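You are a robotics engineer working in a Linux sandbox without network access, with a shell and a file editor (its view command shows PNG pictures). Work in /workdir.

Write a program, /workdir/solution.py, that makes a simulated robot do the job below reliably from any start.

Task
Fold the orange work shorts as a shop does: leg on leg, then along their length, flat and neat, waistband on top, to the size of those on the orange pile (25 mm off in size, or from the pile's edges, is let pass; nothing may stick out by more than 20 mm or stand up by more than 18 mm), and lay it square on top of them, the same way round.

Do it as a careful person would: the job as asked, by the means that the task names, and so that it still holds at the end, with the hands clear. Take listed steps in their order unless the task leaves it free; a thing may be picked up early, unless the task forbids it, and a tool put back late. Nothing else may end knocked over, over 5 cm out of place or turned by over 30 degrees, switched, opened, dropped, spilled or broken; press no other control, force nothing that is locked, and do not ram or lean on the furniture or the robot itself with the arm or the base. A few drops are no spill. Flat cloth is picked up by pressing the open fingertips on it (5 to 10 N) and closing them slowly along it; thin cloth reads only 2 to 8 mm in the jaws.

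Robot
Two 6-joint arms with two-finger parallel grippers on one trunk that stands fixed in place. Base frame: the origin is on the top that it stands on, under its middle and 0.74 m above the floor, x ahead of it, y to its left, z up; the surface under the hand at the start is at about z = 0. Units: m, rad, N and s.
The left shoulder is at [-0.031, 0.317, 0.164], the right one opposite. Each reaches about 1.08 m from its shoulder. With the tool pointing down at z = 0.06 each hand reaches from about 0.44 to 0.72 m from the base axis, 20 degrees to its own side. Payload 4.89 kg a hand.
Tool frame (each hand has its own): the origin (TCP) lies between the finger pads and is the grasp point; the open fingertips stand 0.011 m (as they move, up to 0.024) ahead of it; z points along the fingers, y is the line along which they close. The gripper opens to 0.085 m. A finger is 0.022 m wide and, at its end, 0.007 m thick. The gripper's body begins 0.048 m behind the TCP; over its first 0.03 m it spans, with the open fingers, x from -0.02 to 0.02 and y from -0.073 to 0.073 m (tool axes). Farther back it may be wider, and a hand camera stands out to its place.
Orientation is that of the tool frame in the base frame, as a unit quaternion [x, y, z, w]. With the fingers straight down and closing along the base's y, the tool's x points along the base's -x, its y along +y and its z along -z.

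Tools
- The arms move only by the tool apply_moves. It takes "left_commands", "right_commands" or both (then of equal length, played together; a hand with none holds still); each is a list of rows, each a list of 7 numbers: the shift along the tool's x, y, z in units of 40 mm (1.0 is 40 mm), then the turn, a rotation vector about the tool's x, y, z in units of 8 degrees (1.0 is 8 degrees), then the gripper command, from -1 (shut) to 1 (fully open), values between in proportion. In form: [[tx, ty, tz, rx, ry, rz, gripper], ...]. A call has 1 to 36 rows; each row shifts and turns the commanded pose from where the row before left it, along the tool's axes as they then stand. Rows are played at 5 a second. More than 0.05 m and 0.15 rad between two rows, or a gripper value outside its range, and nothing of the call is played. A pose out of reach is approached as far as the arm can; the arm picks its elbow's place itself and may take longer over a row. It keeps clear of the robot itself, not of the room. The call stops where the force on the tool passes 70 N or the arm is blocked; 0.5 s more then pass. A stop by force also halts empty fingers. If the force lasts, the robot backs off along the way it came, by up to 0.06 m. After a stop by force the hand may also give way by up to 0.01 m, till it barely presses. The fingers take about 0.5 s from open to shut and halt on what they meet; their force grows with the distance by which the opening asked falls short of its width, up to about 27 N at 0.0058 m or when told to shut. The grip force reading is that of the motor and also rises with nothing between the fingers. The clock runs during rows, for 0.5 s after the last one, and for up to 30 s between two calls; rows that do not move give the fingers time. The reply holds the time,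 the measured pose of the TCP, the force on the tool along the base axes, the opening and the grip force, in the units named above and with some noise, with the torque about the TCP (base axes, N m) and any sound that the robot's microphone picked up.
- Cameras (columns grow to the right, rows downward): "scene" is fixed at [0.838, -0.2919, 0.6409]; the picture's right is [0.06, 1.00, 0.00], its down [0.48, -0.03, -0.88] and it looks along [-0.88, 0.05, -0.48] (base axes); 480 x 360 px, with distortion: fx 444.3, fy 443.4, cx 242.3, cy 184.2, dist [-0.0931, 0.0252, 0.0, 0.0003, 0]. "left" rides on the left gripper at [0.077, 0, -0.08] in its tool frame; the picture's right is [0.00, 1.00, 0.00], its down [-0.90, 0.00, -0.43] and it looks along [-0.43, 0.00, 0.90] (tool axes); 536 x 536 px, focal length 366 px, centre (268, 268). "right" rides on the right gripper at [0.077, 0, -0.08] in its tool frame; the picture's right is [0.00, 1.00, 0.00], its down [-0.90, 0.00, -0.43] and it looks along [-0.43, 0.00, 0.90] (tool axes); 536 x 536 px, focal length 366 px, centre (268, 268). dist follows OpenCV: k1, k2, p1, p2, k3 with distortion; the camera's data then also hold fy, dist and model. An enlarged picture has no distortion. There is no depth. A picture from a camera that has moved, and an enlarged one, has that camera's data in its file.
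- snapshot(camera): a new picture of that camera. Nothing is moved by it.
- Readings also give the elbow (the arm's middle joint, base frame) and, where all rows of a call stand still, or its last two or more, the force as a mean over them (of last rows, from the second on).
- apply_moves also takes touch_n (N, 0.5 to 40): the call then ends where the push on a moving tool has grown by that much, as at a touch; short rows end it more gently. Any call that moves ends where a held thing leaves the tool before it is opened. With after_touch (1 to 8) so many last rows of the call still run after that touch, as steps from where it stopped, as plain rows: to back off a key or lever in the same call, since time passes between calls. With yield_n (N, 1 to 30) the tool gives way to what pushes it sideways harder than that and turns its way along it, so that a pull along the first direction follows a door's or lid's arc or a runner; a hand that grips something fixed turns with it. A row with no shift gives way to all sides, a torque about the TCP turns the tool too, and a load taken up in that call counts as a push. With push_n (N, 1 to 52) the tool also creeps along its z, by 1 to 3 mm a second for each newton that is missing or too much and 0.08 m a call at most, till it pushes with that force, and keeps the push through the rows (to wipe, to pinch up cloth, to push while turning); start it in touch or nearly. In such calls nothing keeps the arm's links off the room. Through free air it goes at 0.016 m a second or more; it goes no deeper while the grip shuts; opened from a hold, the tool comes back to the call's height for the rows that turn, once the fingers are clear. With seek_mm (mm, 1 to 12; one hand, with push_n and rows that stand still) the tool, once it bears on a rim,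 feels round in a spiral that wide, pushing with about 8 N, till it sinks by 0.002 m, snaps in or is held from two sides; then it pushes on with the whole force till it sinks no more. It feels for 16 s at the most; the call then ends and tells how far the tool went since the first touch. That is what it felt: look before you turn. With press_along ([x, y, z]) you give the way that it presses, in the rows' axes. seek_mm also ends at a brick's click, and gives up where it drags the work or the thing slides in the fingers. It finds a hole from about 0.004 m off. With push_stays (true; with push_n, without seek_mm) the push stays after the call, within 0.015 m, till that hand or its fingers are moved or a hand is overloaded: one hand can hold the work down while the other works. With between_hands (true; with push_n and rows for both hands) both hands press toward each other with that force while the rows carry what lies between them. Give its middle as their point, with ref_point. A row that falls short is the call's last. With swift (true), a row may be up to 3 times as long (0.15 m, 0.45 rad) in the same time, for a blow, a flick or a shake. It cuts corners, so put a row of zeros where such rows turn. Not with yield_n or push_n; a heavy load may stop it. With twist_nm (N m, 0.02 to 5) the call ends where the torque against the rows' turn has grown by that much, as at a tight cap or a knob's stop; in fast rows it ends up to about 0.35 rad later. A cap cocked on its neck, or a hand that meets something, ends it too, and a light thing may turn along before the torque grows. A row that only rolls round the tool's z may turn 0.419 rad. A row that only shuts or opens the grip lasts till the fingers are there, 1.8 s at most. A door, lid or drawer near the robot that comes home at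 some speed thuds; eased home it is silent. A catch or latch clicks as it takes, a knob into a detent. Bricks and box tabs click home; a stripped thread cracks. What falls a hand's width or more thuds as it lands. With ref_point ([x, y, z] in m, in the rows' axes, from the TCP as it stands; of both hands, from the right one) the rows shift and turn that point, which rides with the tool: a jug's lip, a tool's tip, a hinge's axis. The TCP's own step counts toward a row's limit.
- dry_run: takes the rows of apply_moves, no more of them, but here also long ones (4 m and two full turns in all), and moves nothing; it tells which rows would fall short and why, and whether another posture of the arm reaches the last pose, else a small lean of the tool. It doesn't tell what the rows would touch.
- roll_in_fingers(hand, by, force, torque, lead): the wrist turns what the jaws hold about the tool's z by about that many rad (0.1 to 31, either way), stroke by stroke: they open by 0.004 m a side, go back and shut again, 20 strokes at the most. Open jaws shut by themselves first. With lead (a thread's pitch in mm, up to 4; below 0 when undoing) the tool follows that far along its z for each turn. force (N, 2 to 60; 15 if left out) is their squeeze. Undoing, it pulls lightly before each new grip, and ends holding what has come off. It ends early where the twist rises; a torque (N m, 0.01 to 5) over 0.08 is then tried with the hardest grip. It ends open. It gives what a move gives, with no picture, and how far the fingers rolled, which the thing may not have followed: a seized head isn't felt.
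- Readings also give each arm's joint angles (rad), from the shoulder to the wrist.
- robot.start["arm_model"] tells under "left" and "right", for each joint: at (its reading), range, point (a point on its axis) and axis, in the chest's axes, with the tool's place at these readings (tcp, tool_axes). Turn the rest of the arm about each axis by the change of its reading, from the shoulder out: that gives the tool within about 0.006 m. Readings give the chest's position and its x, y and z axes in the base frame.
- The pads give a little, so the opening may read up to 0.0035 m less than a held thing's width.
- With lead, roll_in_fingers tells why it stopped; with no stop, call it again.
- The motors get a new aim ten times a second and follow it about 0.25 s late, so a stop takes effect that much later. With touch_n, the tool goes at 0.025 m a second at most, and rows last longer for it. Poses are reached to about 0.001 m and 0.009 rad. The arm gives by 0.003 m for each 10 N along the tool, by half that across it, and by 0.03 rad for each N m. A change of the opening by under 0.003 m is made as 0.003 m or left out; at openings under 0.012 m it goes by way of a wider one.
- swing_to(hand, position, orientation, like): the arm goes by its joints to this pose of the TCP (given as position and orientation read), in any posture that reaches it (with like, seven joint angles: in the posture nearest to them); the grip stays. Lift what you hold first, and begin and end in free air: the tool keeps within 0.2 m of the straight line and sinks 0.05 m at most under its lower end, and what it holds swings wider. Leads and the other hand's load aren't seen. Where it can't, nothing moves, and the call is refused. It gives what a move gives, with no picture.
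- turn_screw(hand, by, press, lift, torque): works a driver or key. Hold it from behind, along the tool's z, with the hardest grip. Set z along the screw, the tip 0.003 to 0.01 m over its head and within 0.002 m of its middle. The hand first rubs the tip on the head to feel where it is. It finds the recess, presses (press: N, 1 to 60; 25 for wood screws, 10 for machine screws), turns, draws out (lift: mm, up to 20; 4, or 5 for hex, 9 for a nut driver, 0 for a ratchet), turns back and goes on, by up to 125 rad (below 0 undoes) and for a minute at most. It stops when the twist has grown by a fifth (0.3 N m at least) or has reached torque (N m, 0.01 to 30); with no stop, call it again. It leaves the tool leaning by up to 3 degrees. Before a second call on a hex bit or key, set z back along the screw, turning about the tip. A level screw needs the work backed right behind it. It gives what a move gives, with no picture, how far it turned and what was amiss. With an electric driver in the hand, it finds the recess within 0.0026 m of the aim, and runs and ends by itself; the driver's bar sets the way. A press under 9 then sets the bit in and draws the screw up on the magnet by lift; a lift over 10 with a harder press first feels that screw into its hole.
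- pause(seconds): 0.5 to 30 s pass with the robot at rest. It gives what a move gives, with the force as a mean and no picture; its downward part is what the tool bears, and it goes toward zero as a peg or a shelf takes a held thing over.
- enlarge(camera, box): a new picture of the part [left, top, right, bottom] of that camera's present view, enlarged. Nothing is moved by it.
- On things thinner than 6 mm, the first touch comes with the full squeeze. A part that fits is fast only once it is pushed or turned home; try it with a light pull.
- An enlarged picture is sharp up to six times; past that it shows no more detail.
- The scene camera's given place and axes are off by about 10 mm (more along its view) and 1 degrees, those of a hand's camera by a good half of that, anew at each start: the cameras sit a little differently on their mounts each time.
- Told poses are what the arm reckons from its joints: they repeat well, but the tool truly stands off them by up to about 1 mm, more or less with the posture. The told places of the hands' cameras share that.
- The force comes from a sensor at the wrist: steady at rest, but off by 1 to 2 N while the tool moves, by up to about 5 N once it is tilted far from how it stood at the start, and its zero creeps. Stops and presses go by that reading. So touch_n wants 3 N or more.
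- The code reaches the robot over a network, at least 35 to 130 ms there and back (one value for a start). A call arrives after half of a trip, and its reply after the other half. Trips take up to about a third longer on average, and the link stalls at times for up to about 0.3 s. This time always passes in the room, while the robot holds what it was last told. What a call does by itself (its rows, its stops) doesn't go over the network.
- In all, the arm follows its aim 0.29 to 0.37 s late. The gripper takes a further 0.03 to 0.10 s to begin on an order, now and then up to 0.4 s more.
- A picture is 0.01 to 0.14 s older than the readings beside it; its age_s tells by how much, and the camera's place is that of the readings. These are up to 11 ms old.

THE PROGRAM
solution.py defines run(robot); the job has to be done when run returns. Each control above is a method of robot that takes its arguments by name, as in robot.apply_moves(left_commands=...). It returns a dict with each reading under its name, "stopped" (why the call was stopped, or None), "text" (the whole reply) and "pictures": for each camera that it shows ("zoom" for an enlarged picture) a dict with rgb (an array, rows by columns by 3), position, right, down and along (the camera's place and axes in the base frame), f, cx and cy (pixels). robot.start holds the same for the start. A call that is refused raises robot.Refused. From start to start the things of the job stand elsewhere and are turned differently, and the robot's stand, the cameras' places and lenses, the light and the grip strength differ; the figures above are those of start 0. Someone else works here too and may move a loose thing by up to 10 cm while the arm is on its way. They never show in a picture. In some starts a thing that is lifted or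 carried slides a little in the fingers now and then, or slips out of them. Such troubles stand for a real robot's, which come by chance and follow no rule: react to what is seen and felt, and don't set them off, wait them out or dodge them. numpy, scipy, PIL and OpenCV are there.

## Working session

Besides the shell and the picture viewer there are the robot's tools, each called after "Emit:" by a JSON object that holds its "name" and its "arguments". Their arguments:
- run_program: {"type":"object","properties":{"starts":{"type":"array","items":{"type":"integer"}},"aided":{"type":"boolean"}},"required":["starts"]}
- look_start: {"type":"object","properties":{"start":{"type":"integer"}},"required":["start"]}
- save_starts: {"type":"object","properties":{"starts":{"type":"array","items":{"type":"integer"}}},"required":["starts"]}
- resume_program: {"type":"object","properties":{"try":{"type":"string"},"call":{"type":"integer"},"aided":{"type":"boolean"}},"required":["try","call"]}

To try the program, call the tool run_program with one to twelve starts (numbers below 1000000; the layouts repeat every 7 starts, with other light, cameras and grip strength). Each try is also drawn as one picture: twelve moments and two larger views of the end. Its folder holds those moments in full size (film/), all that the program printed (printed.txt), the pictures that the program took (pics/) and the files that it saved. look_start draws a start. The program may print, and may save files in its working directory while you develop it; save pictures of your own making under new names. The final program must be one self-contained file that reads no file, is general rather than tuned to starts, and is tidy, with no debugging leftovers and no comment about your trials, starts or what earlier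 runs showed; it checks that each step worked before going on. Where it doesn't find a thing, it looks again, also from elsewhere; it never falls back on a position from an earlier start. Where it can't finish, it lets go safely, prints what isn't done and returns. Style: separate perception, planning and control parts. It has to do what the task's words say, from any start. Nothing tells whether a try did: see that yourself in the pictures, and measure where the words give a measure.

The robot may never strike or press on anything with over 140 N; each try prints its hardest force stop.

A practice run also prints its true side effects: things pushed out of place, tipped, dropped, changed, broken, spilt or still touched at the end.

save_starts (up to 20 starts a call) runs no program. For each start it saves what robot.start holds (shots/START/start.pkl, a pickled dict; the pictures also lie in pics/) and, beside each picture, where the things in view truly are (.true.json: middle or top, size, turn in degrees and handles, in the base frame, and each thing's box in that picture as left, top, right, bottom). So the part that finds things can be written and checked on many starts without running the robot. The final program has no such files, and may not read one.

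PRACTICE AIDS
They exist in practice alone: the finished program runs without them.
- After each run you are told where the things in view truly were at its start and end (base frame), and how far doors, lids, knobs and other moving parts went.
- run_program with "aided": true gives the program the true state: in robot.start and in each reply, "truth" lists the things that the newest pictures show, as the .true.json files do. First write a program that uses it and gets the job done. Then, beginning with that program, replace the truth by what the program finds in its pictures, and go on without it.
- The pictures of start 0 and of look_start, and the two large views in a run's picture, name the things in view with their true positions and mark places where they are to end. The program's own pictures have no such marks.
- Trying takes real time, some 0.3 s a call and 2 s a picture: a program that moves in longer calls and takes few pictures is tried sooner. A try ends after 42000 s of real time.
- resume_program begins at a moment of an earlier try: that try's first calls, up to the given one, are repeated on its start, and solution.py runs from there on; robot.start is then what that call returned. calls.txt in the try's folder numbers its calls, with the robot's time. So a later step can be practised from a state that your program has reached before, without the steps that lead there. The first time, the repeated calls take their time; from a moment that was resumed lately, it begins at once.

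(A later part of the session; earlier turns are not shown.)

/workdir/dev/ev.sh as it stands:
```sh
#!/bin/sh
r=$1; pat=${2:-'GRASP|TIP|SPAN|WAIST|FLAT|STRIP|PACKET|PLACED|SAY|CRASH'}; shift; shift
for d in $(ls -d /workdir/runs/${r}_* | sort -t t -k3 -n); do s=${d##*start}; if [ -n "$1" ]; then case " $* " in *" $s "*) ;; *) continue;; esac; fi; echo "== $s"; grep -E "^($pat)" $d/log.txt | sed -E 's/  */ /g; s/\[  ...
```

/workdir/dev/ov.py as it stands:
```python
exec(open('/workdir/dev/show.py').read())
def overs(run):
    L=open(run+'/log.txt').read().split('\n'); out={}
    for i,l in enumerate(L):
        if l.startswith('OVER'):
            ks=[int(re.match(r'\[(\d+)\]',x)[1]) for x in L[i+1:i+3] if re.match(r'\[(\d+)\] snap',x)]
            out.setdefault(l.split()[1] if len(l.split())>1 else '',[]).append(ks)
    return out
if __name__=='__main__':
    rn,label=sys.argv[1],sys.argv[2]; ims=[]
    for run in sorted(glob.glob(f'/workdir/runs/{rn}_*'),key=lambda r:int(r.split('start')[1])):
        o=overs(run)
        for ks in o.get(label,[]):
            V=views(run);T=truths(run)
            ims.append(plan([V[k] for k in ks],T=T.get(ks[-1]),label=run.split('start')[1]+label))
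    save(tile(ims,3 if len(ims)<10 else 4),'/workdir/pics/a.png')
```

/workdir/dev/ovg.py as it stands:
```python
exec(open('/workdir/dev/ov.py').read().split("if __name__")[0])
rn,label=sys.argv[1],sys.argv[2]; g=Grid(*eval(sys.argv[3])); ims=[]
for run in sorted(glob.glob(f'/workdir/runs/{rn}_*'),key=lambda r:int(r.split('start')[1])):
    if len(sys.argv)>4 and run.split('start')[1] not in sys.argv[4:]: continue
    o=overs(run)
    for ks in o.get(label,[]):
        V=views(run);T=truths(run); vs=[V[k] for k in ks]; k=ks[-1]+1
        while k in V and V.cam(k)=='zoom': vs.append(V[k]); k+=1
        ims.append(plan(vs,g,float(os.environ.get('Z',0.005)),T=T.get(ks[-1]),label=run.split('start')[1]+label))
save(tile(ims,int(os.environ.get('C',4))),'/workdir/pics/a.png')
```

```bash
cd /workdir && for s in 139 141 143; do echo == $s; grep -n -B7 -A4 -iE 'force' runs/021_start$s/log.txt | cut -c1-270; done
```

```text
== 139
29-[24] t=48.8 (5 rows 1.8s, real 7) | l [0.35  0.15  0.461] F[-0.7, 0.1, -0.7] g84.8 | r [ 0.35  -0.15   0.461] F[-0.6, 0.3, 0.3] g85.1  
30-OVER HH
31-[25] snap left H [[0.071, -0.272, 0.002], [0.198, 0.312, 0.01]] W [[0.471, 0.189, 0.006], [0.487, -0.18, 0.017]] C [0.488, 0.001, 0.001] top 0.054
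32-[26] snap right H [[0.071, -0.272, 0.002], [0.198, 0.312, 0.01]] W [[0.471, 0.189, 0.006], [0.487, -0.18, 0.017]] C [0.488, 0.001, 0.001] top 0.054
33-WAIST [0.486 0.004] 182.7 0.2886427311197125 0.3704371793092198
34-[27] t=53.6 (15 rows 4.8s, real 129) | l [0.451 0.183 0.027] F[0.0, -7.9, 7.6] g3.2 | r [ 0.467 -0.175  0.027] F[-2.2, 9.5, 9.5] g3.8  
35-[28] t=56.0 (8 rows 2.4s, real 86) | l [0.453 0.163 0.55 ] F[-0.4, -0.4, -1.5] g3.2 | r [ 0.449 -0.164  0.55 ] F[0.2, 0.8, -1.3] g3.2  
36:[29] t=57.6 (2 rows 1.6s, real 46) | l [0.45  0.176 0.554] F[0.0, -2.5, -1.4] g3.2 | r [ 0.449 -0.176  0.554] F[0.0, 3.0, -1.4] g3.2 stopped in row 2 (right hand): the force on the tool changed by as muc 
37-SPAN 0.352
38-[30] t=60.2 (9 rows 2.6s, real 71) | l [0.45  0.176 0.554] F[-0.6, -2.7, -1.5] g3.2 | r [ 0.45  -0.176  0.554] F[0.2, 2.5, -1.3] g3.2  
39-[31] t=65.7 (24 rows 5.5s, real 195) | l [0.134 0.164 0.04 ] F[0.0, -4.2, 0.2] g3.2 | r [ 0.133 -0.175  0.041] F[0.1, 4.0, 1.4] g3.2  
40-[32] t=68.3 (8 rows 2.6s, real 72) | l [0.125 0.166 0.091] F[-0.3, -0.2, 0.2] g40.3 | r [ 0.125 -0.177  0.09 ] F[0.6, -0.2, 0.5] g39.7  
--
99-[79] snap right H [[0.383, -0.313, 0.034], [0.427, -0.349, 0.043]] W [[0.495, -0.214, 0.041], [0.476, -0.227, 0.07]] C [0.493, -0.048, 0.055] top 0.079
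100-[80] t=172.0 (3 rows 1.4s, real 4) | l [0.358 0.35  0.42 ] F[-0.2, -0.1, -0.4] g84.8 | r [ 0.418 -0.219  0.309] F[-0.2, 0.4, 0.1] g83.5  
101-[81] snap right H [[0.383, -0.313, 0.034], [0.427, -0.349, 0.043]] W [[0.495, -0.214, 0.041], [0.476, -0.227, 0.07]] C [0.493, -0.048, 0.055] top 0.079
102-PLACED True [-0.008 -0.001] [0.309 0.271] H,W,C [ 0.272  0.108  0.308  0.064  0.172 -0.003  0.185  0.016  0.006  0.   ] z [0.034 0.043 0.041 0.07  0.055] top 0.079 open 0.3 box [ 0.002 -0.001 -0.003  0.246  0.28   0.252  0.308  0.064]
103-BUMPS [ 0.358 -0.194] top 0.079 spots [0.26  0.255 0.077 0.23  0.255 0.071 0.033 0.249 0.071 0.18  0.023 0.069 0.003 0.245 0.065 0.069 0.25  0.063 0.197 0.257 0.06  0.167 0.255 0.058 0.119 0.248 0.058 0.246 0.228 0.058 0.023 0.221 0.058 0.29  0.118 0.058]
104-[82] t=174.5 (2 rows 2.5s, real 7) | l [0.36  0.35  0.421] F[0.2, -0.3, -0.7] g84.8 | r [ 0.419 -0.218  0.309] F[0.1, 0.2, 0.1] g83.5  
105-[83] t=182.5 (36 rows 8.0s, real 259) | l [0.36  0.35  0.421] F[-0.2, -0.2, -0.2] g84.8 | r [ 0.237 -0.206  0.063] F[-3.0, 2.7, 17.2] g14.4  
106:[84] t=189.8 (35 rows 7.3s, real 307) | l [0.36  0.35  0.421] F[-0.4, -0.1, -0.5] g84.8 | r [ 0.373 -0.333  0.061] F[-3.5, 0.2, 7.3] g12.8 stopped in row 34 (right hand): the force on the tool passed its limit stops so far: 1, the hardest at 84 N
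107-[85] t=191.3 (4 rows 1.5s, real 44) | l [0.36  0.35  0.421] F[0.0, -0.3, -0.5] g84.8 | r [ 0.372 -0.332  0.222] F[-0.4, 0.6, -0.4] g12.8  stops so far: 1, the hardest at 84 N
108-SCAN
109-[86] t=193.5 (7 rows 2.2s, real 8) | l [0.36  0.35  0.421] F[-0.1, -0.2, -0.4] g84.8 | r [ 0.296 -0.219  0.309] F[0.0, 0.3, -0.1] g84.8  stops so far: 1, the hardest at 84 N
110-[87] snap right H [[0.383, -0.314, 0.033], [0.428, -0.351, 0.039]] W [[0.494, -0.216, 0.04], [0.48, -0.234, 0.056]] C [0.493, -0.048, 0.054] top 0.061
== 141
30-OVER HH
31-[25] snap left H [[0.073, -0.222, 0.012], [0.179, 0.308, 0.006]] W [[0.475, 0.191, 0.007], [0.49, -0.176, 0.012]] C [0.489, 0.003, 0.002] top 0.051
32-[26] snap right H [[0.073, -0.222, 0.012], [0.179, 0.308, 0.006]] W [[0.475, 0.191, 0.007], [0.49, -0.176, 0.012]] C [0.489, 0.003, 0.002] top 0.051
33-FLAT [ 0.049 -0.159] 39.0 inf lack [ 0.009  0.214  0.001  0.235  0.001  0.201  0.     0.008 -0.002 -0.039  0.143  0.122] crotch 0.212 top 0.051 Wz [0.007 0.012]
34-WAIST [0.488 0.004] 181.9 0.2897505597298131 0.36639843056781796
35-[27] t=51.2 (15 rows 3.9s, real 91) | l [0.455 0.184 0.027] F[0.4, -5.9, 10.6] g8.0 | r [ 0.468 -0.173  0.028] F[-1.9, 7.2, 10.1] g3.2  
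36-[28] t=53.7 (8 rows 2.5s, real 86) | l [0.453 0.162 0.55 ] F[-0.3, 0.0, -0.8] g7.7 | r [ 0.451 -0.163  0.55 ] F[0.2, 0.4, -1.5] g2.8  
37:[29] t=55.4 (2 rows 1.7s, real 48) | l [0.45  0.177 0.554] F[-0.3, -4.2, -0.9] g3.2 | r [ 0.45  -0.177  0.554] F[0.1, 3.5, -0.9] g2.8 stopped in row 2 (left hand): the force on the tool changed by as much 
38-SPAN 0.354
39-[30] t=57.9 (9 rows 2.5s, real 70) | l [0.45  0.176 0.553] F[-0.3, -3.6, -0.6] g3.2 | r [ 0.45  -0.177  0.554] F[-0.1, 3.7, -1.0] g2.8  
40-[31] t=63.4 (24 rows 5.5s, real 181) | l [0.134 0.164 0.04 ] F[0.8, -3.6, -0.4] g2.8 | r [ 0.135 -0.175  0.039] F[0.1, 2.4, 0.5] g2.8  
41-[32] t=65.8 (8 rows 2.4s, real 76) | l [0.125 0.167 0.09 ] F[0.3, -0.2, -0.2] g40.3 | r [ 0.125 -0.178  0.09 ] F[0.5, -0.3, -0.1] g39.9  
--
100-[79] snap right H [[0.406, -0.334, 0.033], [0.451, -0.32, 0.039]] W [[0.496, -0.21, 0.042], [0.481, -0.204, 0.067]] C [0.493, -0.039, 0.051] top 0.075
101-[80] t=171.7 (3 rows 1.3s, real 4) | l [0.361 0.351 0.418] F[-0.7, -0.2, 0.1] g85.1 | r [ 0.421 -0.217  0.308] F[0.0, 0.7, -0.2] g82.9  
102-[81] snap right H [[0.406, -0.334, 0.033], [0.451, -0.32, 0.039]] W [[0.496, -0.21, 0.042], [0.481, -0.204, 0.067]] C [0.493, -0.039, 0.051] top 0.075
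103-PLACED True [-0.009 -0.001] [0.298 0.269] H,W,C [ 0.293  0.083  0.278  0.039  0.167 -0.003  0.161  0.012 -0.004  0.004] z [0.033 0.039 0.042 0.067 0.051] top 0.075 open 0.3 box [ 0.278  0.039 -0.004  0.004  0.006  0.253  0.287  0.238]
104-BUMPS [ 0.359 -0.193] top 0.075 spots [0.268 0.243 0.074 0.168 0.023 0.074 0.055 0.251 0.069 0.212 0.062 0.069 0.173 0.054 0.069 0.025 0.25  0.068 0.083 0.239 0.065 0.22  0.254 0.061 0.143 0.245 0.061 0.113 0.246 0.061 0.21  0.092 0.061 0.19  0.255 0.06 ]
105-[82] t=174.2 (2 rows 2.5s, real 6) | l [0.36  0.35  0.421] F[0.4, 0.1, 0.5] g85.1 | r [ 0.421 -0.217  0.309] F[0.0, 0.7, 0.1] g82.9  
106-[83] t=182.1 (36 rows 7.9s, real 270) | l [0.36  0.351 0.422] F[-0.9, -0.4, 0.9] g85.1 | r [ 0.47  -0.21   0.064] F[-6.6, 0.8, 21.2] g14.3  
107:[84] t=186.3 (36 rows 4.2s, real 178) | l [0.36  0.351 0.421] F[-0.2, 0.4, 0.2] g85.1 | r [ 0.399 -0.25   0.063] F[-0.9, -0.4, 9.3] g14.3 stopped in row 19 (right hand): the force on the tool passed its limit stops so far: 1, the hardest at 95 N
108-[85] t=187.9 (4 rows 1.6s, real 50) | l [0.36  0.35  0.421] F[0.0, 0.2, -0.5] g85.1 | r [ 0.398 -0.25   0.222] F[-0.3, 0.5, -0.5] g13.6  stops so far: 1, the hardest at 95 N
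109-SCAN
110-[86] t=189.9 (7 rows 2.0s, real 8) | l [0.36  0.35  0.421] F[-0.1, -0.1, 0.3] g85.1 | r [ 0.297 -0.217  0.308] F[0.1, -0.3, -0.4] g85.1  stops so far: 1, the hardest at 95 N
111-[87] snap right H [[0.406, -0.334, 0.033], [0.45, -0.321, 0.039]] W [[0.493, -0.21, 0.041], [0.481, -0.207, 0.054]] C [0.492, -0.039, 0.051] top 0.065
== 143
29-[24] t=48.8 (5 rows 1.8s, real 7) | l [0.351 0.151 0.461] F[-0.4, 0.1, -0.9] g84.8 | r [ 0.351 -0.151  0.461] F[-0.6, -1.0, 0.0] g84.8  
30-OVER HH
31-[25] snap left H [[0.102, -0.312, 0.015], [0.218, 0.313, 0.003]] W [[0.464, 0.189, 0.006], [0.484, -0.174, 0.01]] C [0.487, 0.002, 0.002] top 0.038
32-[26] snap right H [[0.102, -0.312, 0.015], [0.218, 0.313, 0.003]] W [[0.464, 0.189, 0.006], [0.484, -0.174, 0.01]] C [0.487, 0.002, 0.002] top 0.038
33-WAIST [0.483 0.007] 183.4 None 0.36302569933274154
34-[27] t=53.1 (15 rows 4.3s, real 85) | l [0.448 0.184 0.027] F[1.7, -2.9, 9.9] g5.9 | r [ 0.467 -0.171  0.027] F[-1.8, 2.0, 8.8] g4.0  
35-[28] t=55.7 (8 rows 2.6s, real 94) | l [0.449 0.16  0.55 ] F[0.6, -0.7, -1.6] g4.0 | r [ 0.451 -0.163  0.55 ] F[-0.1, 0.0, -1.1] g3.3  
36:[29] t=57.5 (2 rows 1.8s, real 56) | l [0.45  0.177 0.553] F[-0.1, -2.3, -1.0] g3.6 | r [ 0.45  -0.177  0.554] F[-0.9, 1.8, -0.7] g3.3 stopped in row 2 (right hand): the force on the tool changed by as muc 
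37-SPAN 0.354
38-[30] t=60.1 (9 rows 2.6s, real 73) | l [0.451 0.177 0.554] F[-0.3, -1.9, -1.6] g3.6 | r [ 0.45  -0.176  0.554] F[-0.3, 0.7, -1.5] g3.3  
39-[31] t=65.7 (24 rows 5.6s, real 178) | l [0.133 0.164 0.041] F[1.2, -4.1, 1.5] g2.0 | r [ 0.135 -0.173  0.04 ] F[-0.6, 2.3, 0.7] g3.6  
40-[32] t=68.3 (8 rows 2.6s, real 73) | l [0.125 0.168 0.09 ] F[0.2, -0.7, -0.5] g39.9 | r [ 0.125 -0.178  0.09 ] F[0.7, -0.5, 0.3] g39.9  
41-[33] t=70.8 (8 rows 2.5s, real 7) | l [0.321 0.149 0.461] F[0.0, -0.3, -0.8] g85.1 | r [ 0.321 -0.15   0.461] F[-0.3, 0.0, 0.2] g85.1  
42-OVER flat
43-[34] snap left H [[0.504, -0.215, 0.007], [0.55, 0.261, 0.003]] W [[0.103, 0.16, 0.011], [0.108, -0.181, 0.009]] C [0.104, -0.014, 0.003] top 0.036
44-[35] snap right H [[0.504, -0.215, 0.007], [0.55, 0.261, 0.003]] W [[0.103, 0.16, 0.011], [0.108, -0.181, 0.009]] C [0.104, -0.014, 0.003] top 0.036
45-FLAT [ 0.105 -0.013] 0.6 0.034 lack [-0.001 -0.001  0.002  0.01   0.002  0.01   0.015  0.011  0.034  0.017  0.05   0.015] crotch 0.289 top 0.036 Wz [0.011 0.009]
46-WAIST [ 0.105 -0.014] 0.9 0.28903278542773075 0.36414269771973656
47-[36] t=75.0 (15 rows 4.2s, real 70) | l [0.129 0.163 0.028] F[1.8, -4.3, 8.6] g2.6 | r [ 0.135 -0.187  0.027] F[-0.8, 0.9, 9.8] g0.0  
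48:[37] t=78.7 (11 rows 3.7s, real 142) | l [0.129 0.163 0.028] F[0.4, -1.0, 3.7] g2.6 | r [ 0.137 -0.187  0.029] F[-0.5, -0.7, 3.1] g3.3 stopped in row 11 (right hand): the force on the tool passed its limit stops so far: 1, the hardest at 108 N
49-[38] t=82.3 (14 rows 3.6s, real 115) | l [0.451 0.164 0.552] F[0.0, -0.6, -2.0] g2.6 | r [ 0.45  -0.165  0.551] F[0.3, 0.7, -0.6] g2.6  stops so far: 1, the hardest at 108 N
50:[39] t=84.1 (2 rows 1.8s, real 55) | l [0.451 0.18  0.554] F[-0.2, -3.7, -1.6] g2.6 | r [ 0.449 -0.181  0.554] F[1.0, 3.1, -0.9] g2.6 stopped in row 2 (left hand): the force on the tool changed by as much stops so far: 1, the hardest at 108 N
51-SPAN 0.361
52-[40] t=86.7 (9 rows 2.6s, real 93) | l [0.451 0.18  0.554] F[-0.6, -3.9, -1.7] g2.6 | r [ 0.45  -0.181  0.554] F[-0.7, 3.4, -0.1] g2.6  stops so far: 1, the hardest at 108 N
53-[41] t=92.3 (24 rows 5.6s, real 162) | l [0.136 0.17  0.038] F[0.3, -1.1, 0.6] g2.3 | r [ 0.135 -0.18   0.039] F[0.6, 0.4, 0.5] g2.6  stops so far: 1, the hardest at 108 N
54-[42] t=94.9 (8 rows 2.6s, real 44) | l [0.124 0.17  0.091] F[0.1, -1.1, -0.7] g39.6 | r [ 0.125 -0.18   0.09 ] F[-0.9, -0.5, 0.0] g39.9  stops so far: 1, the hardest at 108 N
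--
80-[60] t=139.0 (5 rows 1.9s, real 11) | l [0.349 0.149 0.461] F[-0.6, -0.2, -1.0] g85.1 | r [ 0.351 -0.15   0.46 ] F[0.4, 0.0, -0.2] g85.1  stops so far: 1, the hardest at 108 N
81-OVER HH
82-[61] snap left H [[0.11, 0.255, 0.012], [0.151, -0.331, 0.002]] W [[0.473, -0.2, 0.009], [0.474, 0.168, 0.019]] C [0.477, -0.011, 0.003] top 0.071
83-[62] snap right H [[0.11, 0.255, 0.012], [0.151, -0.331, 0.002]] W [[0.473, -0.2, 0.009], [0.474, 0.168, 0.019]] C [0.477, -0.011, 0.003] top 0.071
84-WAIST [ 0.477 -0.014] 179.9 None 0.3720072441633919
85-[63] t=143.1 (15 rows 4.1s, real 66) | l [0.451 0.166 0.027] F[-0.7, -4.8, 7.5] g3.3 | r [ 0.452 -0.195  0.027] F[-1.3, 1.2, 10.1] g4.0  stops so far: 1, the hardest at 108 N
86-[64] t=145.7 (8 rows 2.6s, real 69) | l [0.451 0.165 0.55 ] F[0.3, -0.5, -2.0] g3.3 | r [ 0.45  -0.165  0.55 ] F[-0.3, -0.5, -0.1] g3.3  stops so far: 1, the hardest at 108 N
87:[65] t=147.5 (2 rows 1.8s, real 53) | l [0.45  0.182 0.554] F[0.4, -3.3, -1.9] g3.3 | r [ 0.45  -0.181  0.554] F[0.3, 1.9, -0.1] g3.6 stopped in row 2 (left hand): the force on the tool changed by as much stops so far: 1, the hardest at 108 N
88-SPAN 0.364
89-[66] t=150.2 (9 rows 2.7s, real 73) | l [0.45  0.182 0.554] F[-0.1, -3.0, -1.4] g3.3 | r [ 0.45  -0.181  0.554] F[-0.5, 2.1, -0.3] g3.6  stops so far: 1, the hardest at 108 N
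90-[67] t=155.8 (24 rows 5.6s, real 168) | l [0.136 0.169 0.039] F[1.1, -4.5, 0.5] g3.3 | r [ 0.135 -0.178  0.04 ] F[0.7, 2.4, 0.9] g2.0  stops so far: 1, the hardest at 108 N
91-[68] t=158.2 (8 rows 2.4s, real 60) | l [0.125 0.172 0.09 ] F[0.4, -1.1, -0.6] g40.3 | r [ 0.124 -0.183  0.09 ] F[-0.1, -0.1, 0.0] g39.9  stops so far: 1, the hardest at 108 N
--
93-OVER flat
94-[70] snap left H [[0.49, 0.216, 0.008], [0.525, -0.273, 0.001]] W [[0.096, -0.184, 0.013], [0.105, 0.182, 0.006]] C [0.106, 0.003, 0.003] top 0.043
95-[71] snap right H [[0.49, 0.216, 0.008], [0.525, -0.273, 0.001]] W [[0.096, -0.184, 0.013], [0.105, 0.182, 0.006]] C [0.106, 0.003, 0.003] top 0.043
96-FLAT [0.103 0.006] -0.2 0.069 lack [-0.01  -0.004  0.     0.01   0.004  0.038  0.01   0.064  0.012  0.069  0.135  0.094] crotch 0.281 top 0.043 Wz [0.013 0.006]
97-WAIST [0.104 0.008] -1.0 0.2803482770795936 0.3761552802241557
98-[72] t=164.8 (15 rows 4.2s, real 66) | l [0.136 0.185 0.028] F[0.2, -1.3, 5.7] g4.0 | r [ 0.127 -0.171  0.028] F[-0.9, -0.4, 13.3] g6.3  stops so far: 1, the hardest at 108 N
99-[73] t=168.4 (14 rows 3.6s, real 105) | l [0.45  0.166 0.548] F[0.1, -0.3, -2.3] g2.6 | r [ 0.45  -0.166  0.549] F[-0.7, 0.1, -0.4] g3.6  stops so far: 1, the hardest at 108 N
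100:[74] t=170.3 (2 rows 1.9s, real 45) | l [0.45  0.182 0.554] F[-0.3, -3.7, -1.6] g3.6 | r [ 0.449 -0.181  0.554] F[-0.5, 2.2, -0.9] g4.0 stopped in row 2 (left hand): the force on the tool changed by as much stops so far: 1, the hardest at 108 N
101-SPAN 0.363
102-[75] t=172.9 (9 rows 2.6s, real 65) | l [0.449 0.182 0.554] F[0.0, -3.1, -1.2] g3.6 | r [ 0.449 -0.181  0.554] F[-1.0, 2.8, -0.1] g4.0  stops so far: 1, the hardest at 108 N
103-[76] t=178.5 (24 rows 5.6s, real 180) | l [0.135 0.167 0.041] F[1.0, -1.4, 0.2] g2.3 | r [ 0.134 -0.18   0.04 ] F[1.2, -0.9, 0.5] g3.6  stops so far: 1, the hardest at 108 N
104-[77] t=181.1 (8 rows 2.6s, real 65) | l [0.124 0.172 0.09 ] F[0.0, -1.3, -0.7] g39.6 | r [ 0.125 -0.182  0.091] F[-0.2, -0.1, 0.6] g39.9  stops so far: 1, the hardest at 108 N
```

```bash
cd /workdir && W=215 dev/ev.sh 021 'PACKET|PLACED|BUMPS|SAY T[h]' 132 133 134 136 139 141; python3 dev/size.py 021; grep -l 'passed its limit' runs/*/log.txt | while read f; do echo $f $(grep -o 'hardest at [0-9]* N' $f | tail -1); done
```

```text
== 132
PACKET True [.229 .279] -89.6 [-.004 -.005] [.305 .273] H,W,C [.284 .117 .305 .043 .173 -.004 .154 .012 -.003 -.004] z [.002 .01 .009 .039 .009] top .049 open .31 box [.278 .268 .305 .043 -.003 -.004 -.004 .245]
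PLACED True [-.016 -.007] [.296 .282] H,W,C [.279 .105 .294 .038 .155 -.009 .141 .013 -.022 .005] z [.034 .02 .042 .069 .039] top .078 open .34 box [.294 .038 -.022 .005 -.006 .254 .271 .27 ]
BUMPS [.361 -.193] top .078 spots [.148 .026 .075 .26 .261 .06 .163 .054 .06 .119 .037 .06 .035 .262 .058 .061 .248 .058 .199 .105 .057 .065 .104 .057 .089 .041 .057 .23 .266 .056 .086 .269 .056 .006 .252 .056]
PLACED True [-.016 -.005] [.296 .284] H,W,C [.279 .105 .294 .038 .155 -.009 .162 .005 -.021 .004] z [.034 .02 .039 .058 .039] top .064 open .34 box [.294 .038 -.021 .004 -.006 .254 .272 .273]
BUMPS [.361 -.193] top .064 spots [.153 .008 .061 .025 .25 .06 .056 .097 .057 .057 .265 .056 .244 .212 .056 .233 .184 .056 .22 .151 .056 .203 .126 .056 .192 .097 .056 .084 .08 .056 .089 .272 .054 .063 .234 .054]
PLACED True [-.016 -.007] [.296 .284] H,W,C [.279 .105 .294 .038 .155 -.009 .162 .003 -.021 .004] z [.034 .02 .04 .056 .039] top .061 open .34 box [.294 .038 -.021 .004 .007 .267 .271 .273]
BUMPS [.361 -.193] top .061 spots [.053 .101 .058 .155 .006 .058 .063 .261 .057 .039 .244 .057 .244 .212 .056 .237 .182 .056 .22 .148 .056 .203 .123 .056 .2 .093 .056 .083 .092 .056 .06 .071 .056 .095 .271 .054]
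SAY The shorts lie folded on the pile.
== 133
PACKET True [.243 .291] -93.9 [-.002 -.006] [.292 .27 ] H,W,C [.269 .042 .233 .138 .154 .002 .161 -.002 .05 .082] z [.007 .001 .035 .022 .013] top .049 open .29 box [.282 .044 . .009 .005 .264 .272 .261]
PLACED True [-.001 -.001] [.304 .278] H,W,C [.29 .054 .256 .134 .181 .012 .18 .003 .064 .078] z [.039 .034 .069 .054 .044] top .084 open .3 box [.018 .006 .002 .253 .27 .264 .303 .057]
BUMPS [.355 -.186] top .084 spots [.255 .259 .083 .225 .258 .077 .171 .032 .077 .195 .265 .071 .127 .066 .069 .085 .07 .068 .17 .065 .068 .141 .029 .066 .155 .266 .065 .033 .256 .065 .073 .259 .063 .055 .065 .063]
PLACED True [.001 -.015] [.304 .275] H,W,C [.29 .055 .256 .134 .177 -.012 .183 .002 .065 .075] z [.039 .034 .05 .051 .043] top .069 open .3 box [.018 .003 .007 .249 .273 .271 .303 .057]
BUMPS [.355 -.186] top .069 spots [.023 .241 .069 .027 .211 .065 .043 .185 .065 .225 .14 .063 .061 .239 .061 .283 .129 .061 .258 .11 .061 .213 .111 .061 .107 .053 .061 .17 .006 .061 .237 .168 .06 .173 .048 .06 ]
PLACED True [.005 -.017] [.306 .273] H,W,C [.293 .053 .258 .134 .185 -.014 .19 .001 .067 .074] z [.038 .034 .041 .047 .043] top .063 open .31 box [.02 .003 .008 .249 .278 .27 .306 .055]
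BUMPS [.355 -.186] top .063 spots [.029 .242 .063 .107 .054 .063 .042 .215 .061 .248 .232 .06 .085 .142 .058 .224 .123 .058 .101 .116 .058 .096 .26 .057 .06 .252 .057 .256 .202 .057 .035 .184 .057 .29 .157 .057]
PLACED True [.005 -.015] [.306 .274] H,W,C [.293 .053 .258 .134 .185 -.014 .19 .001 .067 .075] z [.038 .034 .042 .048 .043] top .061 open .31 box [.02 .003 .006 .249 .279 .27 .306 .055]
BUMPS [.355 -.186] top .061 spots [.037 .25 .061 .078 .208 .058 .218 .11 .058 .063 .055 .058 .259 .253 .057 .079 .258 .057 .241 .229 .057 .014 .229 .057 .29 .166 .057 .131 .054 .057 .214 .251 .056 .137 .245 .056]
PLACED True [.003 -.017] [.306 .274] H,W,C [.293 .053 .258 .134 .184 -.014 .19 .001 .067 .074] z [.038 .034 .041 .047 .042] top .064 open .31 box [.02 .003 .006 .247 .278 .27 .306 .055]
BUMPS [.355 -.186] top .064 spots [.029 .244 .065 .064 .249 .063 .096 .257 .058 .055 .089 .058 .259 .254 .057 .19 .249 .057 .255 .224 .057 .027 .214 .057 .29 .175 .057 .244 .174 .057 .042 .173 .057 .229 .147 .057]
== 134
PACKET True [.231 .274] -90.4 [-.006 -.005] [.305 .264] H,W,C [.286 .064 .268 .11 .182 .002 .164 -.009 .005 .004] z [.013 .001 .023 .006 .019] top .039 open .3 box [.273 .255 .286 .064 -.002 .003 -.001 .243]
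PLACED True [-.011 .001] [.301 .271] H,W,C [.286 .066 .279 .104 .178 .008 .154 -.003 -.004 .009] z [.044 .034 .044 .037 .048] top .063 open .3 box [.286 .066 -.011 .009 -.009 .253 .262 .261]
BUMPS [.357 -.193] top .063 spots [.074 .138 .061 .096 .116 .061 .235 .254 .06 .254 .197 .06 .061 .111 .06 .23 .178 .058 .218 .149 .058 .092 .261 .057 .053 .257 .057 .205 .253 .057 .017 .251 .057 .256 .232 .057]
PLACED True [-.009 .001] [.301 .273] H,W,C [.286 .067 .28 .104 .178 .008 .155 -.004 -.004 .008] z [.044 .034 .043 .037 .048] top .06 open .31 box [.291 .072 -.011 .008 -.008 .255 .263 .262]
BUMPS [.357 -.193] top .06 spots [.052 .258 .058 .092 .261 .057 .02 .26 .057 .202 .248 .057 .248 .208 .057 .238 .179 .057 .219 .13 .057 .046 .125 .057 .235 .256 .056 .074 .237 .056 .22 .22 .056 .05 .156 .056]
SAY The shorts lie folded on the pile.
== 136
PACKET True [.225 .275] -89.7 [-.003 -.007] [.302 .265] H,W,C [.293 .045 .261 .105 .177 -.001 .171 -.007 -.001 .008] z [.014 .002 .029 .009 .007] top .043 open .3 box [.264 .255 .302 .047 -.001 .008 -.005 .24 ]
PLACED True [-.009 -.009] [.299 .272] H,W,C [.286 .027 .27 .09 .172 .004 .152 -.009 -.01 .016] z [.045 .034 .055 .04 .039] top .062 open .31 box [-.01 .016 .005 .256 .259 .266 .286 .027]
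BUMPS [.362 -.19 ] top .062 spots [.281 .178 .061 .24 .217 .06 .282 .148 .06 .248 .262 .058 .026 .253 .058 .238 .187 .058 .282 .115 .058 .27 .217 .057 .08 .258 .056 .055 .241 .056 .007 .229 .056 .216 .166 .056]
PLACED True [-.008 -.009] [.301 .272] H,W,C [.288 .026 .271 .09 .173 .004 .153 -.009 -.009 .016] z [.037 .034 .055 .04 .039] top .061 open .31 box [-.009 .016 .006 .255 .262 .267 .288 .026]
BUMPS [.362 -.19 ] top .061 spots [.062 .258 .058 .242 .219 .058 .272 .211 .058 .23 .191 .058 .023 .253 .057 .09 .239 .057 .253 .171 .057 .218 .163 .057 .204 .136 .057 .207 .106 .057 .033 .224 .056 .047 .122 .056]
SAY The shorts lie folded on the pile.
== 139
PACKET True [.234 .282] -92.0 [-.004 -.004] [.304 .272] H,W,C [.262 .099 .303 .057 .17 -.004 .18 .011 -.001 .002] z [.001 .014 .008 .037 .02 ] top .04 open .3 box [.303 .057 -.002 . .002 .251 .282 .242]
PLACED True [-.008 -.001] [.309 .271] H,W,C [.272 .108 .308 .064 .172 -.003 .185 .016 .006 . ] z [.034 .043 .041 .07 .055] top .079 open .3 box [.002 -.001 -.003 .246 .28 .252 .308 .064]
BUMPS [.358 -.194] top .079 spots [.26 .255 .077 .23 .255 .071 .033 .249 .071 .18 .023 .069 .003 .245 .065 .069 .25 .063 .197 .257 .06 .167 .255 .058 .119 .248 .058 .246 .228 .058 .023 .221 .058 .29 .118 .058]
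PLACED True [-.004 -.001] [.309 .273] H,W,C [.273 .108 .31 .063 .174 -.002 .192 .012 .006 . ] z [.033 .039 .04 .056 .054] top .061 open .31 box [.003 -.001 -.001 .251 .269 .275 .31 .063]
BUMPS [.358 -.194] top .061 spots [.185 .017 .06 .02 .249 .058 .018 .219 .058 .116 .074 .057 .168 .063 .057 .246 .186 .056 .019 .012 .056 .088 .256 .054 .055 .256 .054 .117 .247 .054 .045 .205 .054 .019 .189 .054]
PLACED True [-.004 -.001] [.309 .273] H,W,C [.273 .108 .31 .063 .173 -.002 .193 .011 .006 . ] z [.033 .039 .04 .052 .053] top .058 open .31 box [.003 -.001 -.001 .251 .269 .275 .31 .063]
BUMPS [.358 -.194] top .058 spots [.018 .251 .058 .122 .073 .057 .026 .221 .056 .246 .183 .056 .227 .123 .056 .092 .07 .056 .162 .066 .056 .185 .014 .056 .054 .255 .054 .111 .242 .054 .034 .19 .054 .229 .157 .054]
SAY The shorts lie folded on the pile.
== 141
PACKET True [.236 .284] -92.3 [-.005 -.005] [.295 .274] H,W,C [.278 .109 .277 .041 .17 -.002 .161 .012 -.003 -. ] z [.001 .013 .009 .033 .02 ] top .041 open .3 box [.277 .041 -.003 -. .005 .254 .283 .248]
PLACED True [-.009 -.001] [.298 .269] H,W,C [.293 .083 .278 .039 .167 -.003 .161 .012 -.004 .004] z [.033 .039 .042 .067 .051] top .075 open .3 box [.278 .039 -.004 .004 .006 .253 .287 .238]
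BUMPS [.359 -.193] top .075 spots [.268 .243 .074 .168 .023 .074 .055 .251 .069 .212 .062 .069 .173 .054 .069 .025 .25 .068 .083 .239 .065 .22 .254 .061 .143 .245 .061 .113 .246 .061 .21 .092 .061 .19 .255 .06 ]
PLACED True [-.007 .001] [.298 .274] H,W,C [.293 .083 .279 .04 .167 -. .164 .012 -.004 .005] z [.033 .039 .041 .054 .051] top .065 open .31 box [.279 .04 -.004 .005 .006 .26 .289 .239]
BUMPS [.359 -.193] top .065 spots [.268 .251 .065 .179 .061 .063 .184 .031 .061 .026 .241 .058 .052 .144 .058 .158 .015 .058 .238 .249 .057 .067 .249 .057 .024 .209 .057 .043 .185 .057 .024 .161 .057 .076 .123 .057]
PLACED True [-.007 .001] [.3 .274] H,W,C [.293 .083 .28 .04 .165 .001 .164 .01 -.004 .005] z [.033 .039 .041 .054 .05 ] top .061 open .31 box [.28 .04 -.004 .005 .006 .259 .281 .253]
BUMPS [.359 -.193] top .061 spots [.179 .061 .06 .168 .033 .058 .058 .255 .056 .029 .245 .056 .051 .224 .056 .033 .2 .056 .06 .138 .056 .029 .131 .056 .057 .108 .056 .272 .075 .056 .268 .257 .054 .088 .256 .054]
PLACED True [-.009 .001] [.3 .274] H,W,C [.293 .083 .28 .04 .165 .001 .163 .01 -.004 .004] z [.033 .039 .041 .054 .05 ] top .06 open .31 box [.28 .04 -.004 .004 .006 .259 .281 .253]
BUMPS [.359 -.193] top .06 spots [.179 .06 .058 .169 .023 .058 .256 .254 .057 .059 .125 .057 .061 .256 .056 .019 .247 .056 .231 .163 .056 .038 .163 .056 .273 .102 .056 .274 .072 .056 .089 .245 .054 .119 .243 .054]
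SAY The shorts lie folded on the pile.
132 top 0.061 0.0585 true-box frame [-0.175 -0.142] [0.146 0.15 ] size [0.321 0.293] rect [290. 317.] -1.8 | seen frame [-0.022 -0.01 ] [0.301 0.284] box in seen [0.154 0.132] 0.9
133 top 0.064 0.0645 true-box frame [-0.155 -0.145] [0.151 0.148] size [0.306 0.293] rect [304. 294.] 1.5 | seen frame [ 0.002 -0.017] [0.307 0.277] box in seen [0.156 0.129] 0.5
134 top 0.06 0.0585 true-box frame [-0.167 -0.135] [0.153 0.143] size [0.32  0.278] rect [320. 276.] 1.0 | seen frame [-0.012 -0.003] [0.307 0.274] box in seen [0.155 0.132] 0.8
136 top 0.061 0.0585 true-box frame [-0.166 -0.14 ] [0.152 0.144] size [0.318 0.284] rect [320. 282.] 1.4 | seen frame [-0.013 -0.009] [0.306 0.274] box in seen [0.154 0.131] 0.6
139 top 0.058 0.0585 true-box frame [-0.162 -0.135] [0.155 0.144] size [0.317 0.279] rect [314. 278.] 1.3 | seen frame [-0.004 -0.002] [0.311 0.276] box in seen [0.156 0.132] 0.5
141 top 0.06 0.0585 true-box frame [-0.163 -0.136] [0.145 0.141] size [0.308 0.277] rect [278. 305.] -1.4 | seen frame [-0.007 -0.004] [0.302 0.274] box in seen [0.157 0.132] 0.5
runs/010_start33/log.txt hardest at 85 N
runs/017_start85/log.txt hardest at 76 N
runs/017_start87/log.txt hardest at 78 N
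runs/021_start139/log.txt hardest at 84 N
runs/021_start141/log.txt hardest at 95 N
runs/021_start143/log.txt hardest at 108 N
```

```bash
cd /workdir && W=170 dev/ev.sh 021 'GRASP|TIP|SPAN|WAIST|FLAT|STRIP|SAY' 137 142 143 | cut -c1-170
```

```text
== 137
WAIST None None None
GRASP right [.18 -.16] .051
TIP [.411 -.161] from [.41 -.56 .2 ] L .50 H1 .008 H0 .193
TIP [.323 .152] from [.4 .72 .236] L .69 H0 .022 W3 .121
SPAN .63
FLAT [.028 -.145] 34.2 inf lack [-.001 .207 -.002 .24 .005 .191 .01 -.036 .02 -.03 .156 .127] crotch .209 top .049 Wz [.006 .013]
WAIST [.474 .003] 182.2 .288 .360
SPAN .351
FLAT [.095 -.049] 5.3 .048 lack [-.012 . -.006 -.004 .005 .001 .001 .005 .005 .011 .454 .016] crotch .238 top .053 Wz [.009 .014]
WAIST None None None
GRASP right [.412 .088] .199
TIP [.327 -.243] from [.41 -.56 .2 ] L .43 H0 .013 W3 .038
TIP [.303 .256] from [.4 .72 .236] L .59 H1 .023 W2 .404
TIP [.298 .161] from [.406 .624 .214] L .58 H1 .064 W2 .371
TIP [.398 -.196] from [.4 -.72 .236] L .64 H0 .039 W3 .102
TIP [.358 .277] from [.4 .72 .236] L .56 H1 .011 W2 .168
TIP [.35 .11] from [.408 .598 .209] L .60 H1 .006 W2 .203
TIP [.33 -.149] from [.4 -.72 .236] L .69 H0 .008 W3 .096
SPAN .63
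WAIST None None None
GRASP right [.226 -.016] .162
TIP [.315 -.367] from [.41 -.56 .2 ] L .31 H0 .009 W3 .108
TIP [.315 -.115] from [.41 -.383 .144] L .36 H0 .009 W3 .133
TIP [.304 .175] from [.4 .72 .236] L .67 H1 .093 W2 .103
TIP [.348 -.263] from [.4 -.72 .236] L .58 H0 .012 W3 .227
TIP [.306 -.129] from [.407 -.611 .212] L .60 H0 .013 W3 .297
TIP [.312 .225] from [.4 .72 .236] L .62 H1 .008 W2 .112
TIP [.375 -.245] from [.4 -.72 .236] L .59 H0 .008 W3 .228
SPAN .63
WAIST None None None
GRASP right [.274 -.02 ] .087
TIP [.3 -.103] from [.41 -.56 .2 ] L .57 H1 .009 H0 .159
TIP [.408 .161] from [.4 .72 .236] L .68 H0 .014 W3 .092
TIP [.309 -.101] from [.4 -.72 .236] L .74 H1 .006 W2 .162
SPAN .63
FLAT [.009 -.148] 32.5 inf lack [-.003 .216 -.001 .258 .003 .255 .003 .1 .016 -.025 .1 .089] crotch .236 top .042 Wz [.017 .035]
SAY Not done: the shorts are not folded on the pile, because the shorts could not be laid flat in time.
== 142
WAIST None None None
GRASP right [.174 -.154] .051
TIP [.408 -.147] from [.41 -.56 .2 ] L .51 H1 .004 H0 .21
TIP [.291 .129] from [.4 .72 .236] L .72 H0 .008 W3 .138
SPAN .63
WAIST [.476 -.019] 179.7 None .366
SPAN .351
FLAT [.09 -.084] 9.4 inf lack [-.011 -.004 -.006 -.007 .003 .001 .002 .006 .01 .016 .442 .027] crotch .232 top .053 Wz [.011 .039]
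WAIST None None None
GRASP right [.412 .088] .195
TIP [.334 -.221] from [.41 -.56 .2 ] L .45 W3 .002 H0 .079
TIP [.312 .279] from [.4 .72 .236] L .57 H1 .007 H0 .187
TIP [.296 .099] from [.407 .602 .209] L .62 H1 .007 H0 .309
TIP [.357 -.149] from [.4 -.72 .236] L .69 W3 .005 H0 .065
SPAN .63
WAIST None None None
GRASP right [.21 -.008] .107
TIP [.401 -.337] from [.41 -.56 .2 ] L .32 W3 .002 H0 .136
TIP [.413 -.115] from [.41 -.39 .146] L .35 W3 .003 H0 .172
TIP [.312 .259] from [.4 .72 .236] L .59 H1 .021 H0 .198
TIP [.305 .117] from [.406 .62 .213] L .62 H1 .017 H0 .244
TIP [.384 -.163] from [.4 -.72 .236] L .67 W3 .008 H0 .079
TIP [.283 .275] from [.4 .72 .236] L .58 H1 .011 H0 .232
TIP [.294 .073] from [.407 .612 .212] L .66 H1 .007 H0 .358
TIP [.367 -.143] from [.4 -.72 .236] L .70 W3 .005 H0 .064
SPAN .63
WAIST None None None
GRASP right [.31 .018] .107
TIP [.333 -.153] from [.41 -.56 .2 ] L .51 H1 .005 W2 .026
TIP [.408 .268] from [.4 .72 .236] L .57 H0 .083 W3 .42
TIP [.362 .093] from [.407 .605 .21 ] L .62 H0 .025 W3 .439
SAY Taking the job up again: stopped in row 8 (right hand): the held thing left the tool; the commanded pose is now the measured one
WAIST None None None
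GRASP right [.314 .118] .058
TIP [.277 -.235] from [.41 -.56 .2 ] L .45 H0 .009 H1 .281
SAY Taking the job up again: the left hand fell short
WAIST None None None
GRASP right [.286 -.272] .065
TIP [.357 -.053] from [.41 -.56 .2 ] L .61 H1 .005 W2 .051
TIP [.4 .201] from [.4 .72 .236] L .64 H0 .009 W3 .432
TIP [.353 -.147] from [.4 -.72 .236] L .69 H1 .008 W2 .066
SPAN .63
SAY Not done: the shorts are not folded on the pile, because the shorts could not be laid flat in time.
== 143
WAIST None None None
GRASP right [.174 -.154] .05
TIP [.429 -.153] from [.41 -.56 .2 ] L .51 H1 .007 H0 .189
TIP [.307 .137] from [.4 .72 .236] L .71 H0 .014 W3 .071
SPAN .63
WAIST [.483 .007] 183.4 None .363
SPAN .354
FLAT [.105 -.013] .6 .034 lack [-.001 -.001 .002 .01 .002 .01 .015 .011 .034 .017 .05 .015] crotch .289 top .036 Wz [.011 .009]
WAIST [.105 -.014] .9 .289 .364
SPAN .361
FLAT [.111 .001] -.2 .047 lack [-.007 -. .001 .001 .027 .001 .031 .001 .047 .004 .048 .011] crotch .287 top .038 Wz [.015 .01 ]
WAIST [.11 -.003] .4 .287 .368
GRASP right [.412 .088] .203
TIP [.502 -.323] from [.41 -.56 .2 ] L .35 H0 .002 W2 .13
TIP [.497 -.109] from [.41 -.417 .155] L .40 H0 .005 H1 .141
TIP [.315 .143] from [.4 .72 .236] L .70 H1 .009 W2 .09
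SPAN .63
WAIST [.477 -.014] 179.9 None .372
SPAN .364
FLAT [.103 .006] -.2 .069 lack [-.01 -.004 . .01 .004 .038 .01 .064 .012 .069 .135 .094] crotch .281 top .043 Wz [.013 .006]
WAIST [.104 .008] -1.0 .280 .376
SPAN .363
FLAT [.109 -.013] .1 .05 lack [-. -.009 .001 .011 -. .032 .004 .04 -.001 .05 .062 .061] crotch .285 top .043 Wz [.015 .01 ]
WAIST [.109 -.014] .1 .285 .366
GRASP right [.21 -.008] .199
TIP [.314 -.263] from [.41 -.56 .2 ] L .41 H0 .022 H1 .093
TIP [.316 -.144] from [.41 -.467 .17 ] L .42 H0 .036 H1 .101
TIP [.32 .219] from [.4 .72 .236] L .63 H1 .046 W2 .083
SAY Taking the job up again: stopped in row 5 (right hand): the held thing left the tool; the commanded pose is now the measured one
WAIST None None None
GRASP right [.424 -.076] .084
TIP [.295 -.119] from [.41 -.56 .2 ] L .56 H0 .026 W3 .245
TIP [.329 .17 ] from [.4 .72 .236] L .67 H1 .035 W2 .138
TIP [.305 -.203] from [.4 -.72 .236] L .64 W3 .008 H0 .098
TIP [.343 .311] from [.4 .72 .236] L .53 H1 .009 W2 .396
TIP [.233 .029] from [.409 .57 .202] L .67 H1 .015 H0 .291
TIP [.316 -.229] from [.4 -.72 .236] L .62 H0 .024 W3 .069
SPAN .63
SAY Not done: the shorts are not folded on the pile, because the shorts could not be laid flat in time.
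```

```bash
cd /workdir && W=230 dev/ev.sh 021 'FLAT|STRIP' 132 133 134 135 136 138 139 140 141; C=6 python3 dev/ovg.py 021 half "0.04,0.6,-0.06,0.36,0.0015"
```

```text
== 132
FLAT [.038 .135] -33.8 inf lack [.262 -.027 .25 . -.033 .004 -.01 .002 .01 .005 .125 .152] crotch .208 top .053 Wz [.006 .02 ]
FLAT [.097 -.017] -1.3 .012 lack [.012 -.003 .003 .005 .005 .005 .004 .005 .007 .004 .017 .002] crotch .283 top .033 Wz [.012 .005]
STRIP True [.094 -.011] -2.7 excess [-.001 -.005 -.001 .004 .007 .014] [-.003 -.007] [.304 .474] H,W,C [.276 .447 .304 .473 .172 .001 .166 .024 .002 -.001] z [.027 .002 .01 .029 .012] top .045 open .47 box [.041 .452 .304 .473 .18
STRIP True [.096 -.017] -2.0 excess [. .005 .002 .007 .011 .016] [-.002 -.007] [.306 .476] H,W,C [.276 .449 .304 .475 .177 .002 .162 .023 .003 -.004] z [.027 .002 .011 .016 .008] top .032 open .48 box [.042 .451 .304 .475 .186 .00
== 133
FLAT [.049 -.159] 39.2 inf lack [-.024 .263 .003 .249 .006 .216 -.006 -.009 .055 .02 .187 .12 ] crotch .219 top .052 Wz [.001 .005]
FLAT [.095 -.021] 2.3 .024 lack [.02 . -.001 .001 .003 .001 -.003 .005 .012 .015 .054 .036] crotch .262 top .05 Wz [.018 .022]
STRIP True [.088 -.017] .1 excess [-.009 -.004 .001 .009 .001 -.018] [-.002 -.004] [.294 .461] H,W,C [.258 .45 .229 .407 .142 .029 .147 .004 .037 .103] z [.003 .022 .011 .017 .006] top .043 open .45 box [.051 .45 .268 .455 .173 .0
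STRIP True [.09 -.022] .7 excess [-.004 .002 .007 .012 .004 -.016] [-.002 -.002] [.298 .461] H,W,C [.259 .45 .23 .406 .146 .025 .153 .003 .041 .1 ] z [.003 .022 .009 .015 .006] top .037 open .46 box [.052 .448 .269 .455 .179 -. .0
== 134
FLAT [.103 .005] -.8 .017 lack [.001 .001 .001 -.001 .003 .001 .002 . .004 .013 .042 .028] crotch .269 top .031 Wz [.007 .009]
STRIP True [.104 .002] 1.7 excess [-.002 -.01 -.005 -.001 -.008 -.026] [-.002 -.004] [.291 .465] H,W,C [.251 .437 .208 .42 .18 .01 .166 -.005 .013 .004] z [.003 .025 .014 .007 .023] top .03 open .45 box [.027 .452 .277 .432 .176 -
STRIP True [.103 .001] .1 excess [.005 -.001 .004 .01 .004 -.019] [-.001 -.007] [.301 .461] H,W,C [.263 .431 .218 .414 .183 .007 .166 -.009 .012 .007] z [.003 .025 .012 .006 .017] top .03 open .46 box [.039 .45 .297 .411 .176 -.00
== 135
FLAT [.09 .006] -2.3 .018 lack [.002 .005 .002 .001 .006 .002 .01 .003 .018 .006 .013 . ] crotch .276 top .033 Wz [.007 .014]
STRIP True [.088 .009] -3.3 excess [-.008 -.004 -.001 -.002 -.002 .01 ] [-.001 -.011] [.3 .469] H,W,C [.288 .439 .283 .468 .164 .002 .162 .019 -.001 -.005] z [.005 .001 .006 .026 .01 ] top .035 open .47 box [.036 .46 .298 .468 .17
STRIP True [.093 .001] -1.3 excess [-.003 -.002 -.001 -.006 -.006 .002] [-.001 -.008] [.291 .471] H,W,C [.281 .443 .275 .471 .17 .002 .167 .019 -. -.006] z [.005 .001 .007 .018 .007] top .033 open .47 box [.027 .455 .29 .472 .179 
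FLAT [.043 -.129] 32.0 inf lack [-. .223 -.003 .243 .002 -.01 . -.003 .008 .007 .126 .136] crotch .223 top .056 Wz [.011 .022]
== 136
FLAT [.109 -.005] .5 .019 lack [.011 .003 .002 .002 .004 .004 -. . .001 .014 .008 .058] crotch .267 top .035 Wz [.009 .012]
STRIP True [.109 -.002] 1.2 excess [-.008 -.009 -.003 -.001 .005 -.011] [-.002 -.006] [.298 .464] H,W,C [.274 .394 .265 .451 .176 .007 .156 -.003 .001 .013] z [.001 .021 .029 .01 .013] top .034 open .46 box [.055 .464 .279 .45 .17
STRIP True [.111 -.008] 1.5 excess [-. -.002 .002 .006 .009 -.007] [-.002 -.009] [.301 .462] H,W,C [.278 .393 .268 .45 .183 .007 .162 -.005 .004 .012] z [.001 .021 .021 .008 .007] top .031 open .47 box [.057 .462 .282 .449 .178 -.
== 138
FLAT [.1 -.008] -1.2 .014 lack [.003 -. .001 .003 .002 .004 .003 .007 .014 .013 .005 .02 ] crotch .274 top .026 Wz [.007 .006]
STRIP True [.098 -.01 ] -.2 excess [-.008 -.003 -.006 -.006 -.007 -.008] [-.002 -.012] [.288 .477] H,W,C [.261 .454 .269 .474 .164 .01 .179 .02 .007 -.004] z [.035 .007 .006 .028 .018] top .041 open .46 box [.043 .463 .282 .474 .1
STRIP True [.098 -.013] -.7 excess [.001 .005 .001 .002 -.001 -. ] [-.002 -.009] [.293 .474] H,W,C [.267 .451 .275 .471 .166 .008 .175 .012 .006 -.004] z [.035 .007 .006 .017 .014] top .036 open .47 box [.05 .462 .289 .471 .185 .0
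== 139
FLAT [.088 -.011] -.6 .012 lack [-. -.005 .003 -.001 .001 .007 .005 .001 .009 .012 .015 .013] crotch .274 top .029 Wz [.01 .005]
STRIP True [.087 -.011] 1.0 excess [-.004 .002 -.002 .001 .001 .004] [-.002 -.011] [.293 .475] H,W,C [.255 .465 .277 .463 .174 .002 .173 .016 .004 -.004] z [.034 .001 .008 .036 .019] top .046 open .47 box [.033 .457 .292 .464 .174
STRIP True [.086 -.012] -.4 excess [.002 .011 .008 .009 .009 .013] [-.001 -.007] [.303 .468] H,W,C [.264 .459 .288 .457 .174 -.001 .183 .01 .002 -.002] z [.034 .001 .008 .026 .015] top .036 open .48 box [.042 .455 .302 .457 .174 -
== 140
FLAT [.099 -.011] -2.1 .009 lack [.004 . .002 .003 -. .006 . .009 .006 .009 .011 .005] crotch .282 top .026 Wz [.009 .009]
STRIP True [.095 -.009] -2.5 excess [-.001 -.008 -.005 -.005 -.004 -.004] [-.002 -.008] [.287 .475] H,W,C [.259 .468 .284 .477 .173 -.001 .17 .015 . -.001] z [.026 . .008 .032 .011] top .041 open .46 box [.017 .436 .284 .477 .179 
STRIP True [.095 -.017] -2.2 excess [.006 .007 .001 .002 . -. ] [-.002 -.007] [.292 .479] H,W,C [.265 .47 .289 .48 .182 .002 .186 .014 .005 -.003] z [.026 . .008 .022 .006] top .037 open .47 box [.021 .438 .289 .48 .188 .005 .005 
== 141
FLAT [.049 -.159] 39.0 inf lack [.009 .214 .001 .235 .001 .201 . .008 -.002 -.039 .143 .122] crotch .212 top .051 Wz [.007 .012]
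FLAT [.092 -.016] .7 .016 lack [.008 -.001 -. .002 -. .002 .005 .005 .014 .007 .027 .021] crotch .27 top .038 Wz [.012 .009]
STRIP True [.085 -.01 ] .0 excess [-.007 .002 .003 .005 .009 .004] [-. -.007] [.298 .467] H,W,C [.272 .436 .287 .468 .167 .007 .166 .016 -. -.001] z [.041 .009 .01 .035 .012] top .046 open .46 box [.053 .456 .287 .468 .172 .004 -.
STRIP True [.089 -.014] .8 excess [-.003 .006 .006 .007 .009 .001] [-.003 -.007] [.297 .467] H,W,C [.269 .436 .285 .467 .169 .006 .162 .016 -.002 -.005] z [.041 .009 .01 .021 .007] top .047 open .47 box [.052 .453 .285 .467 .175 .
```

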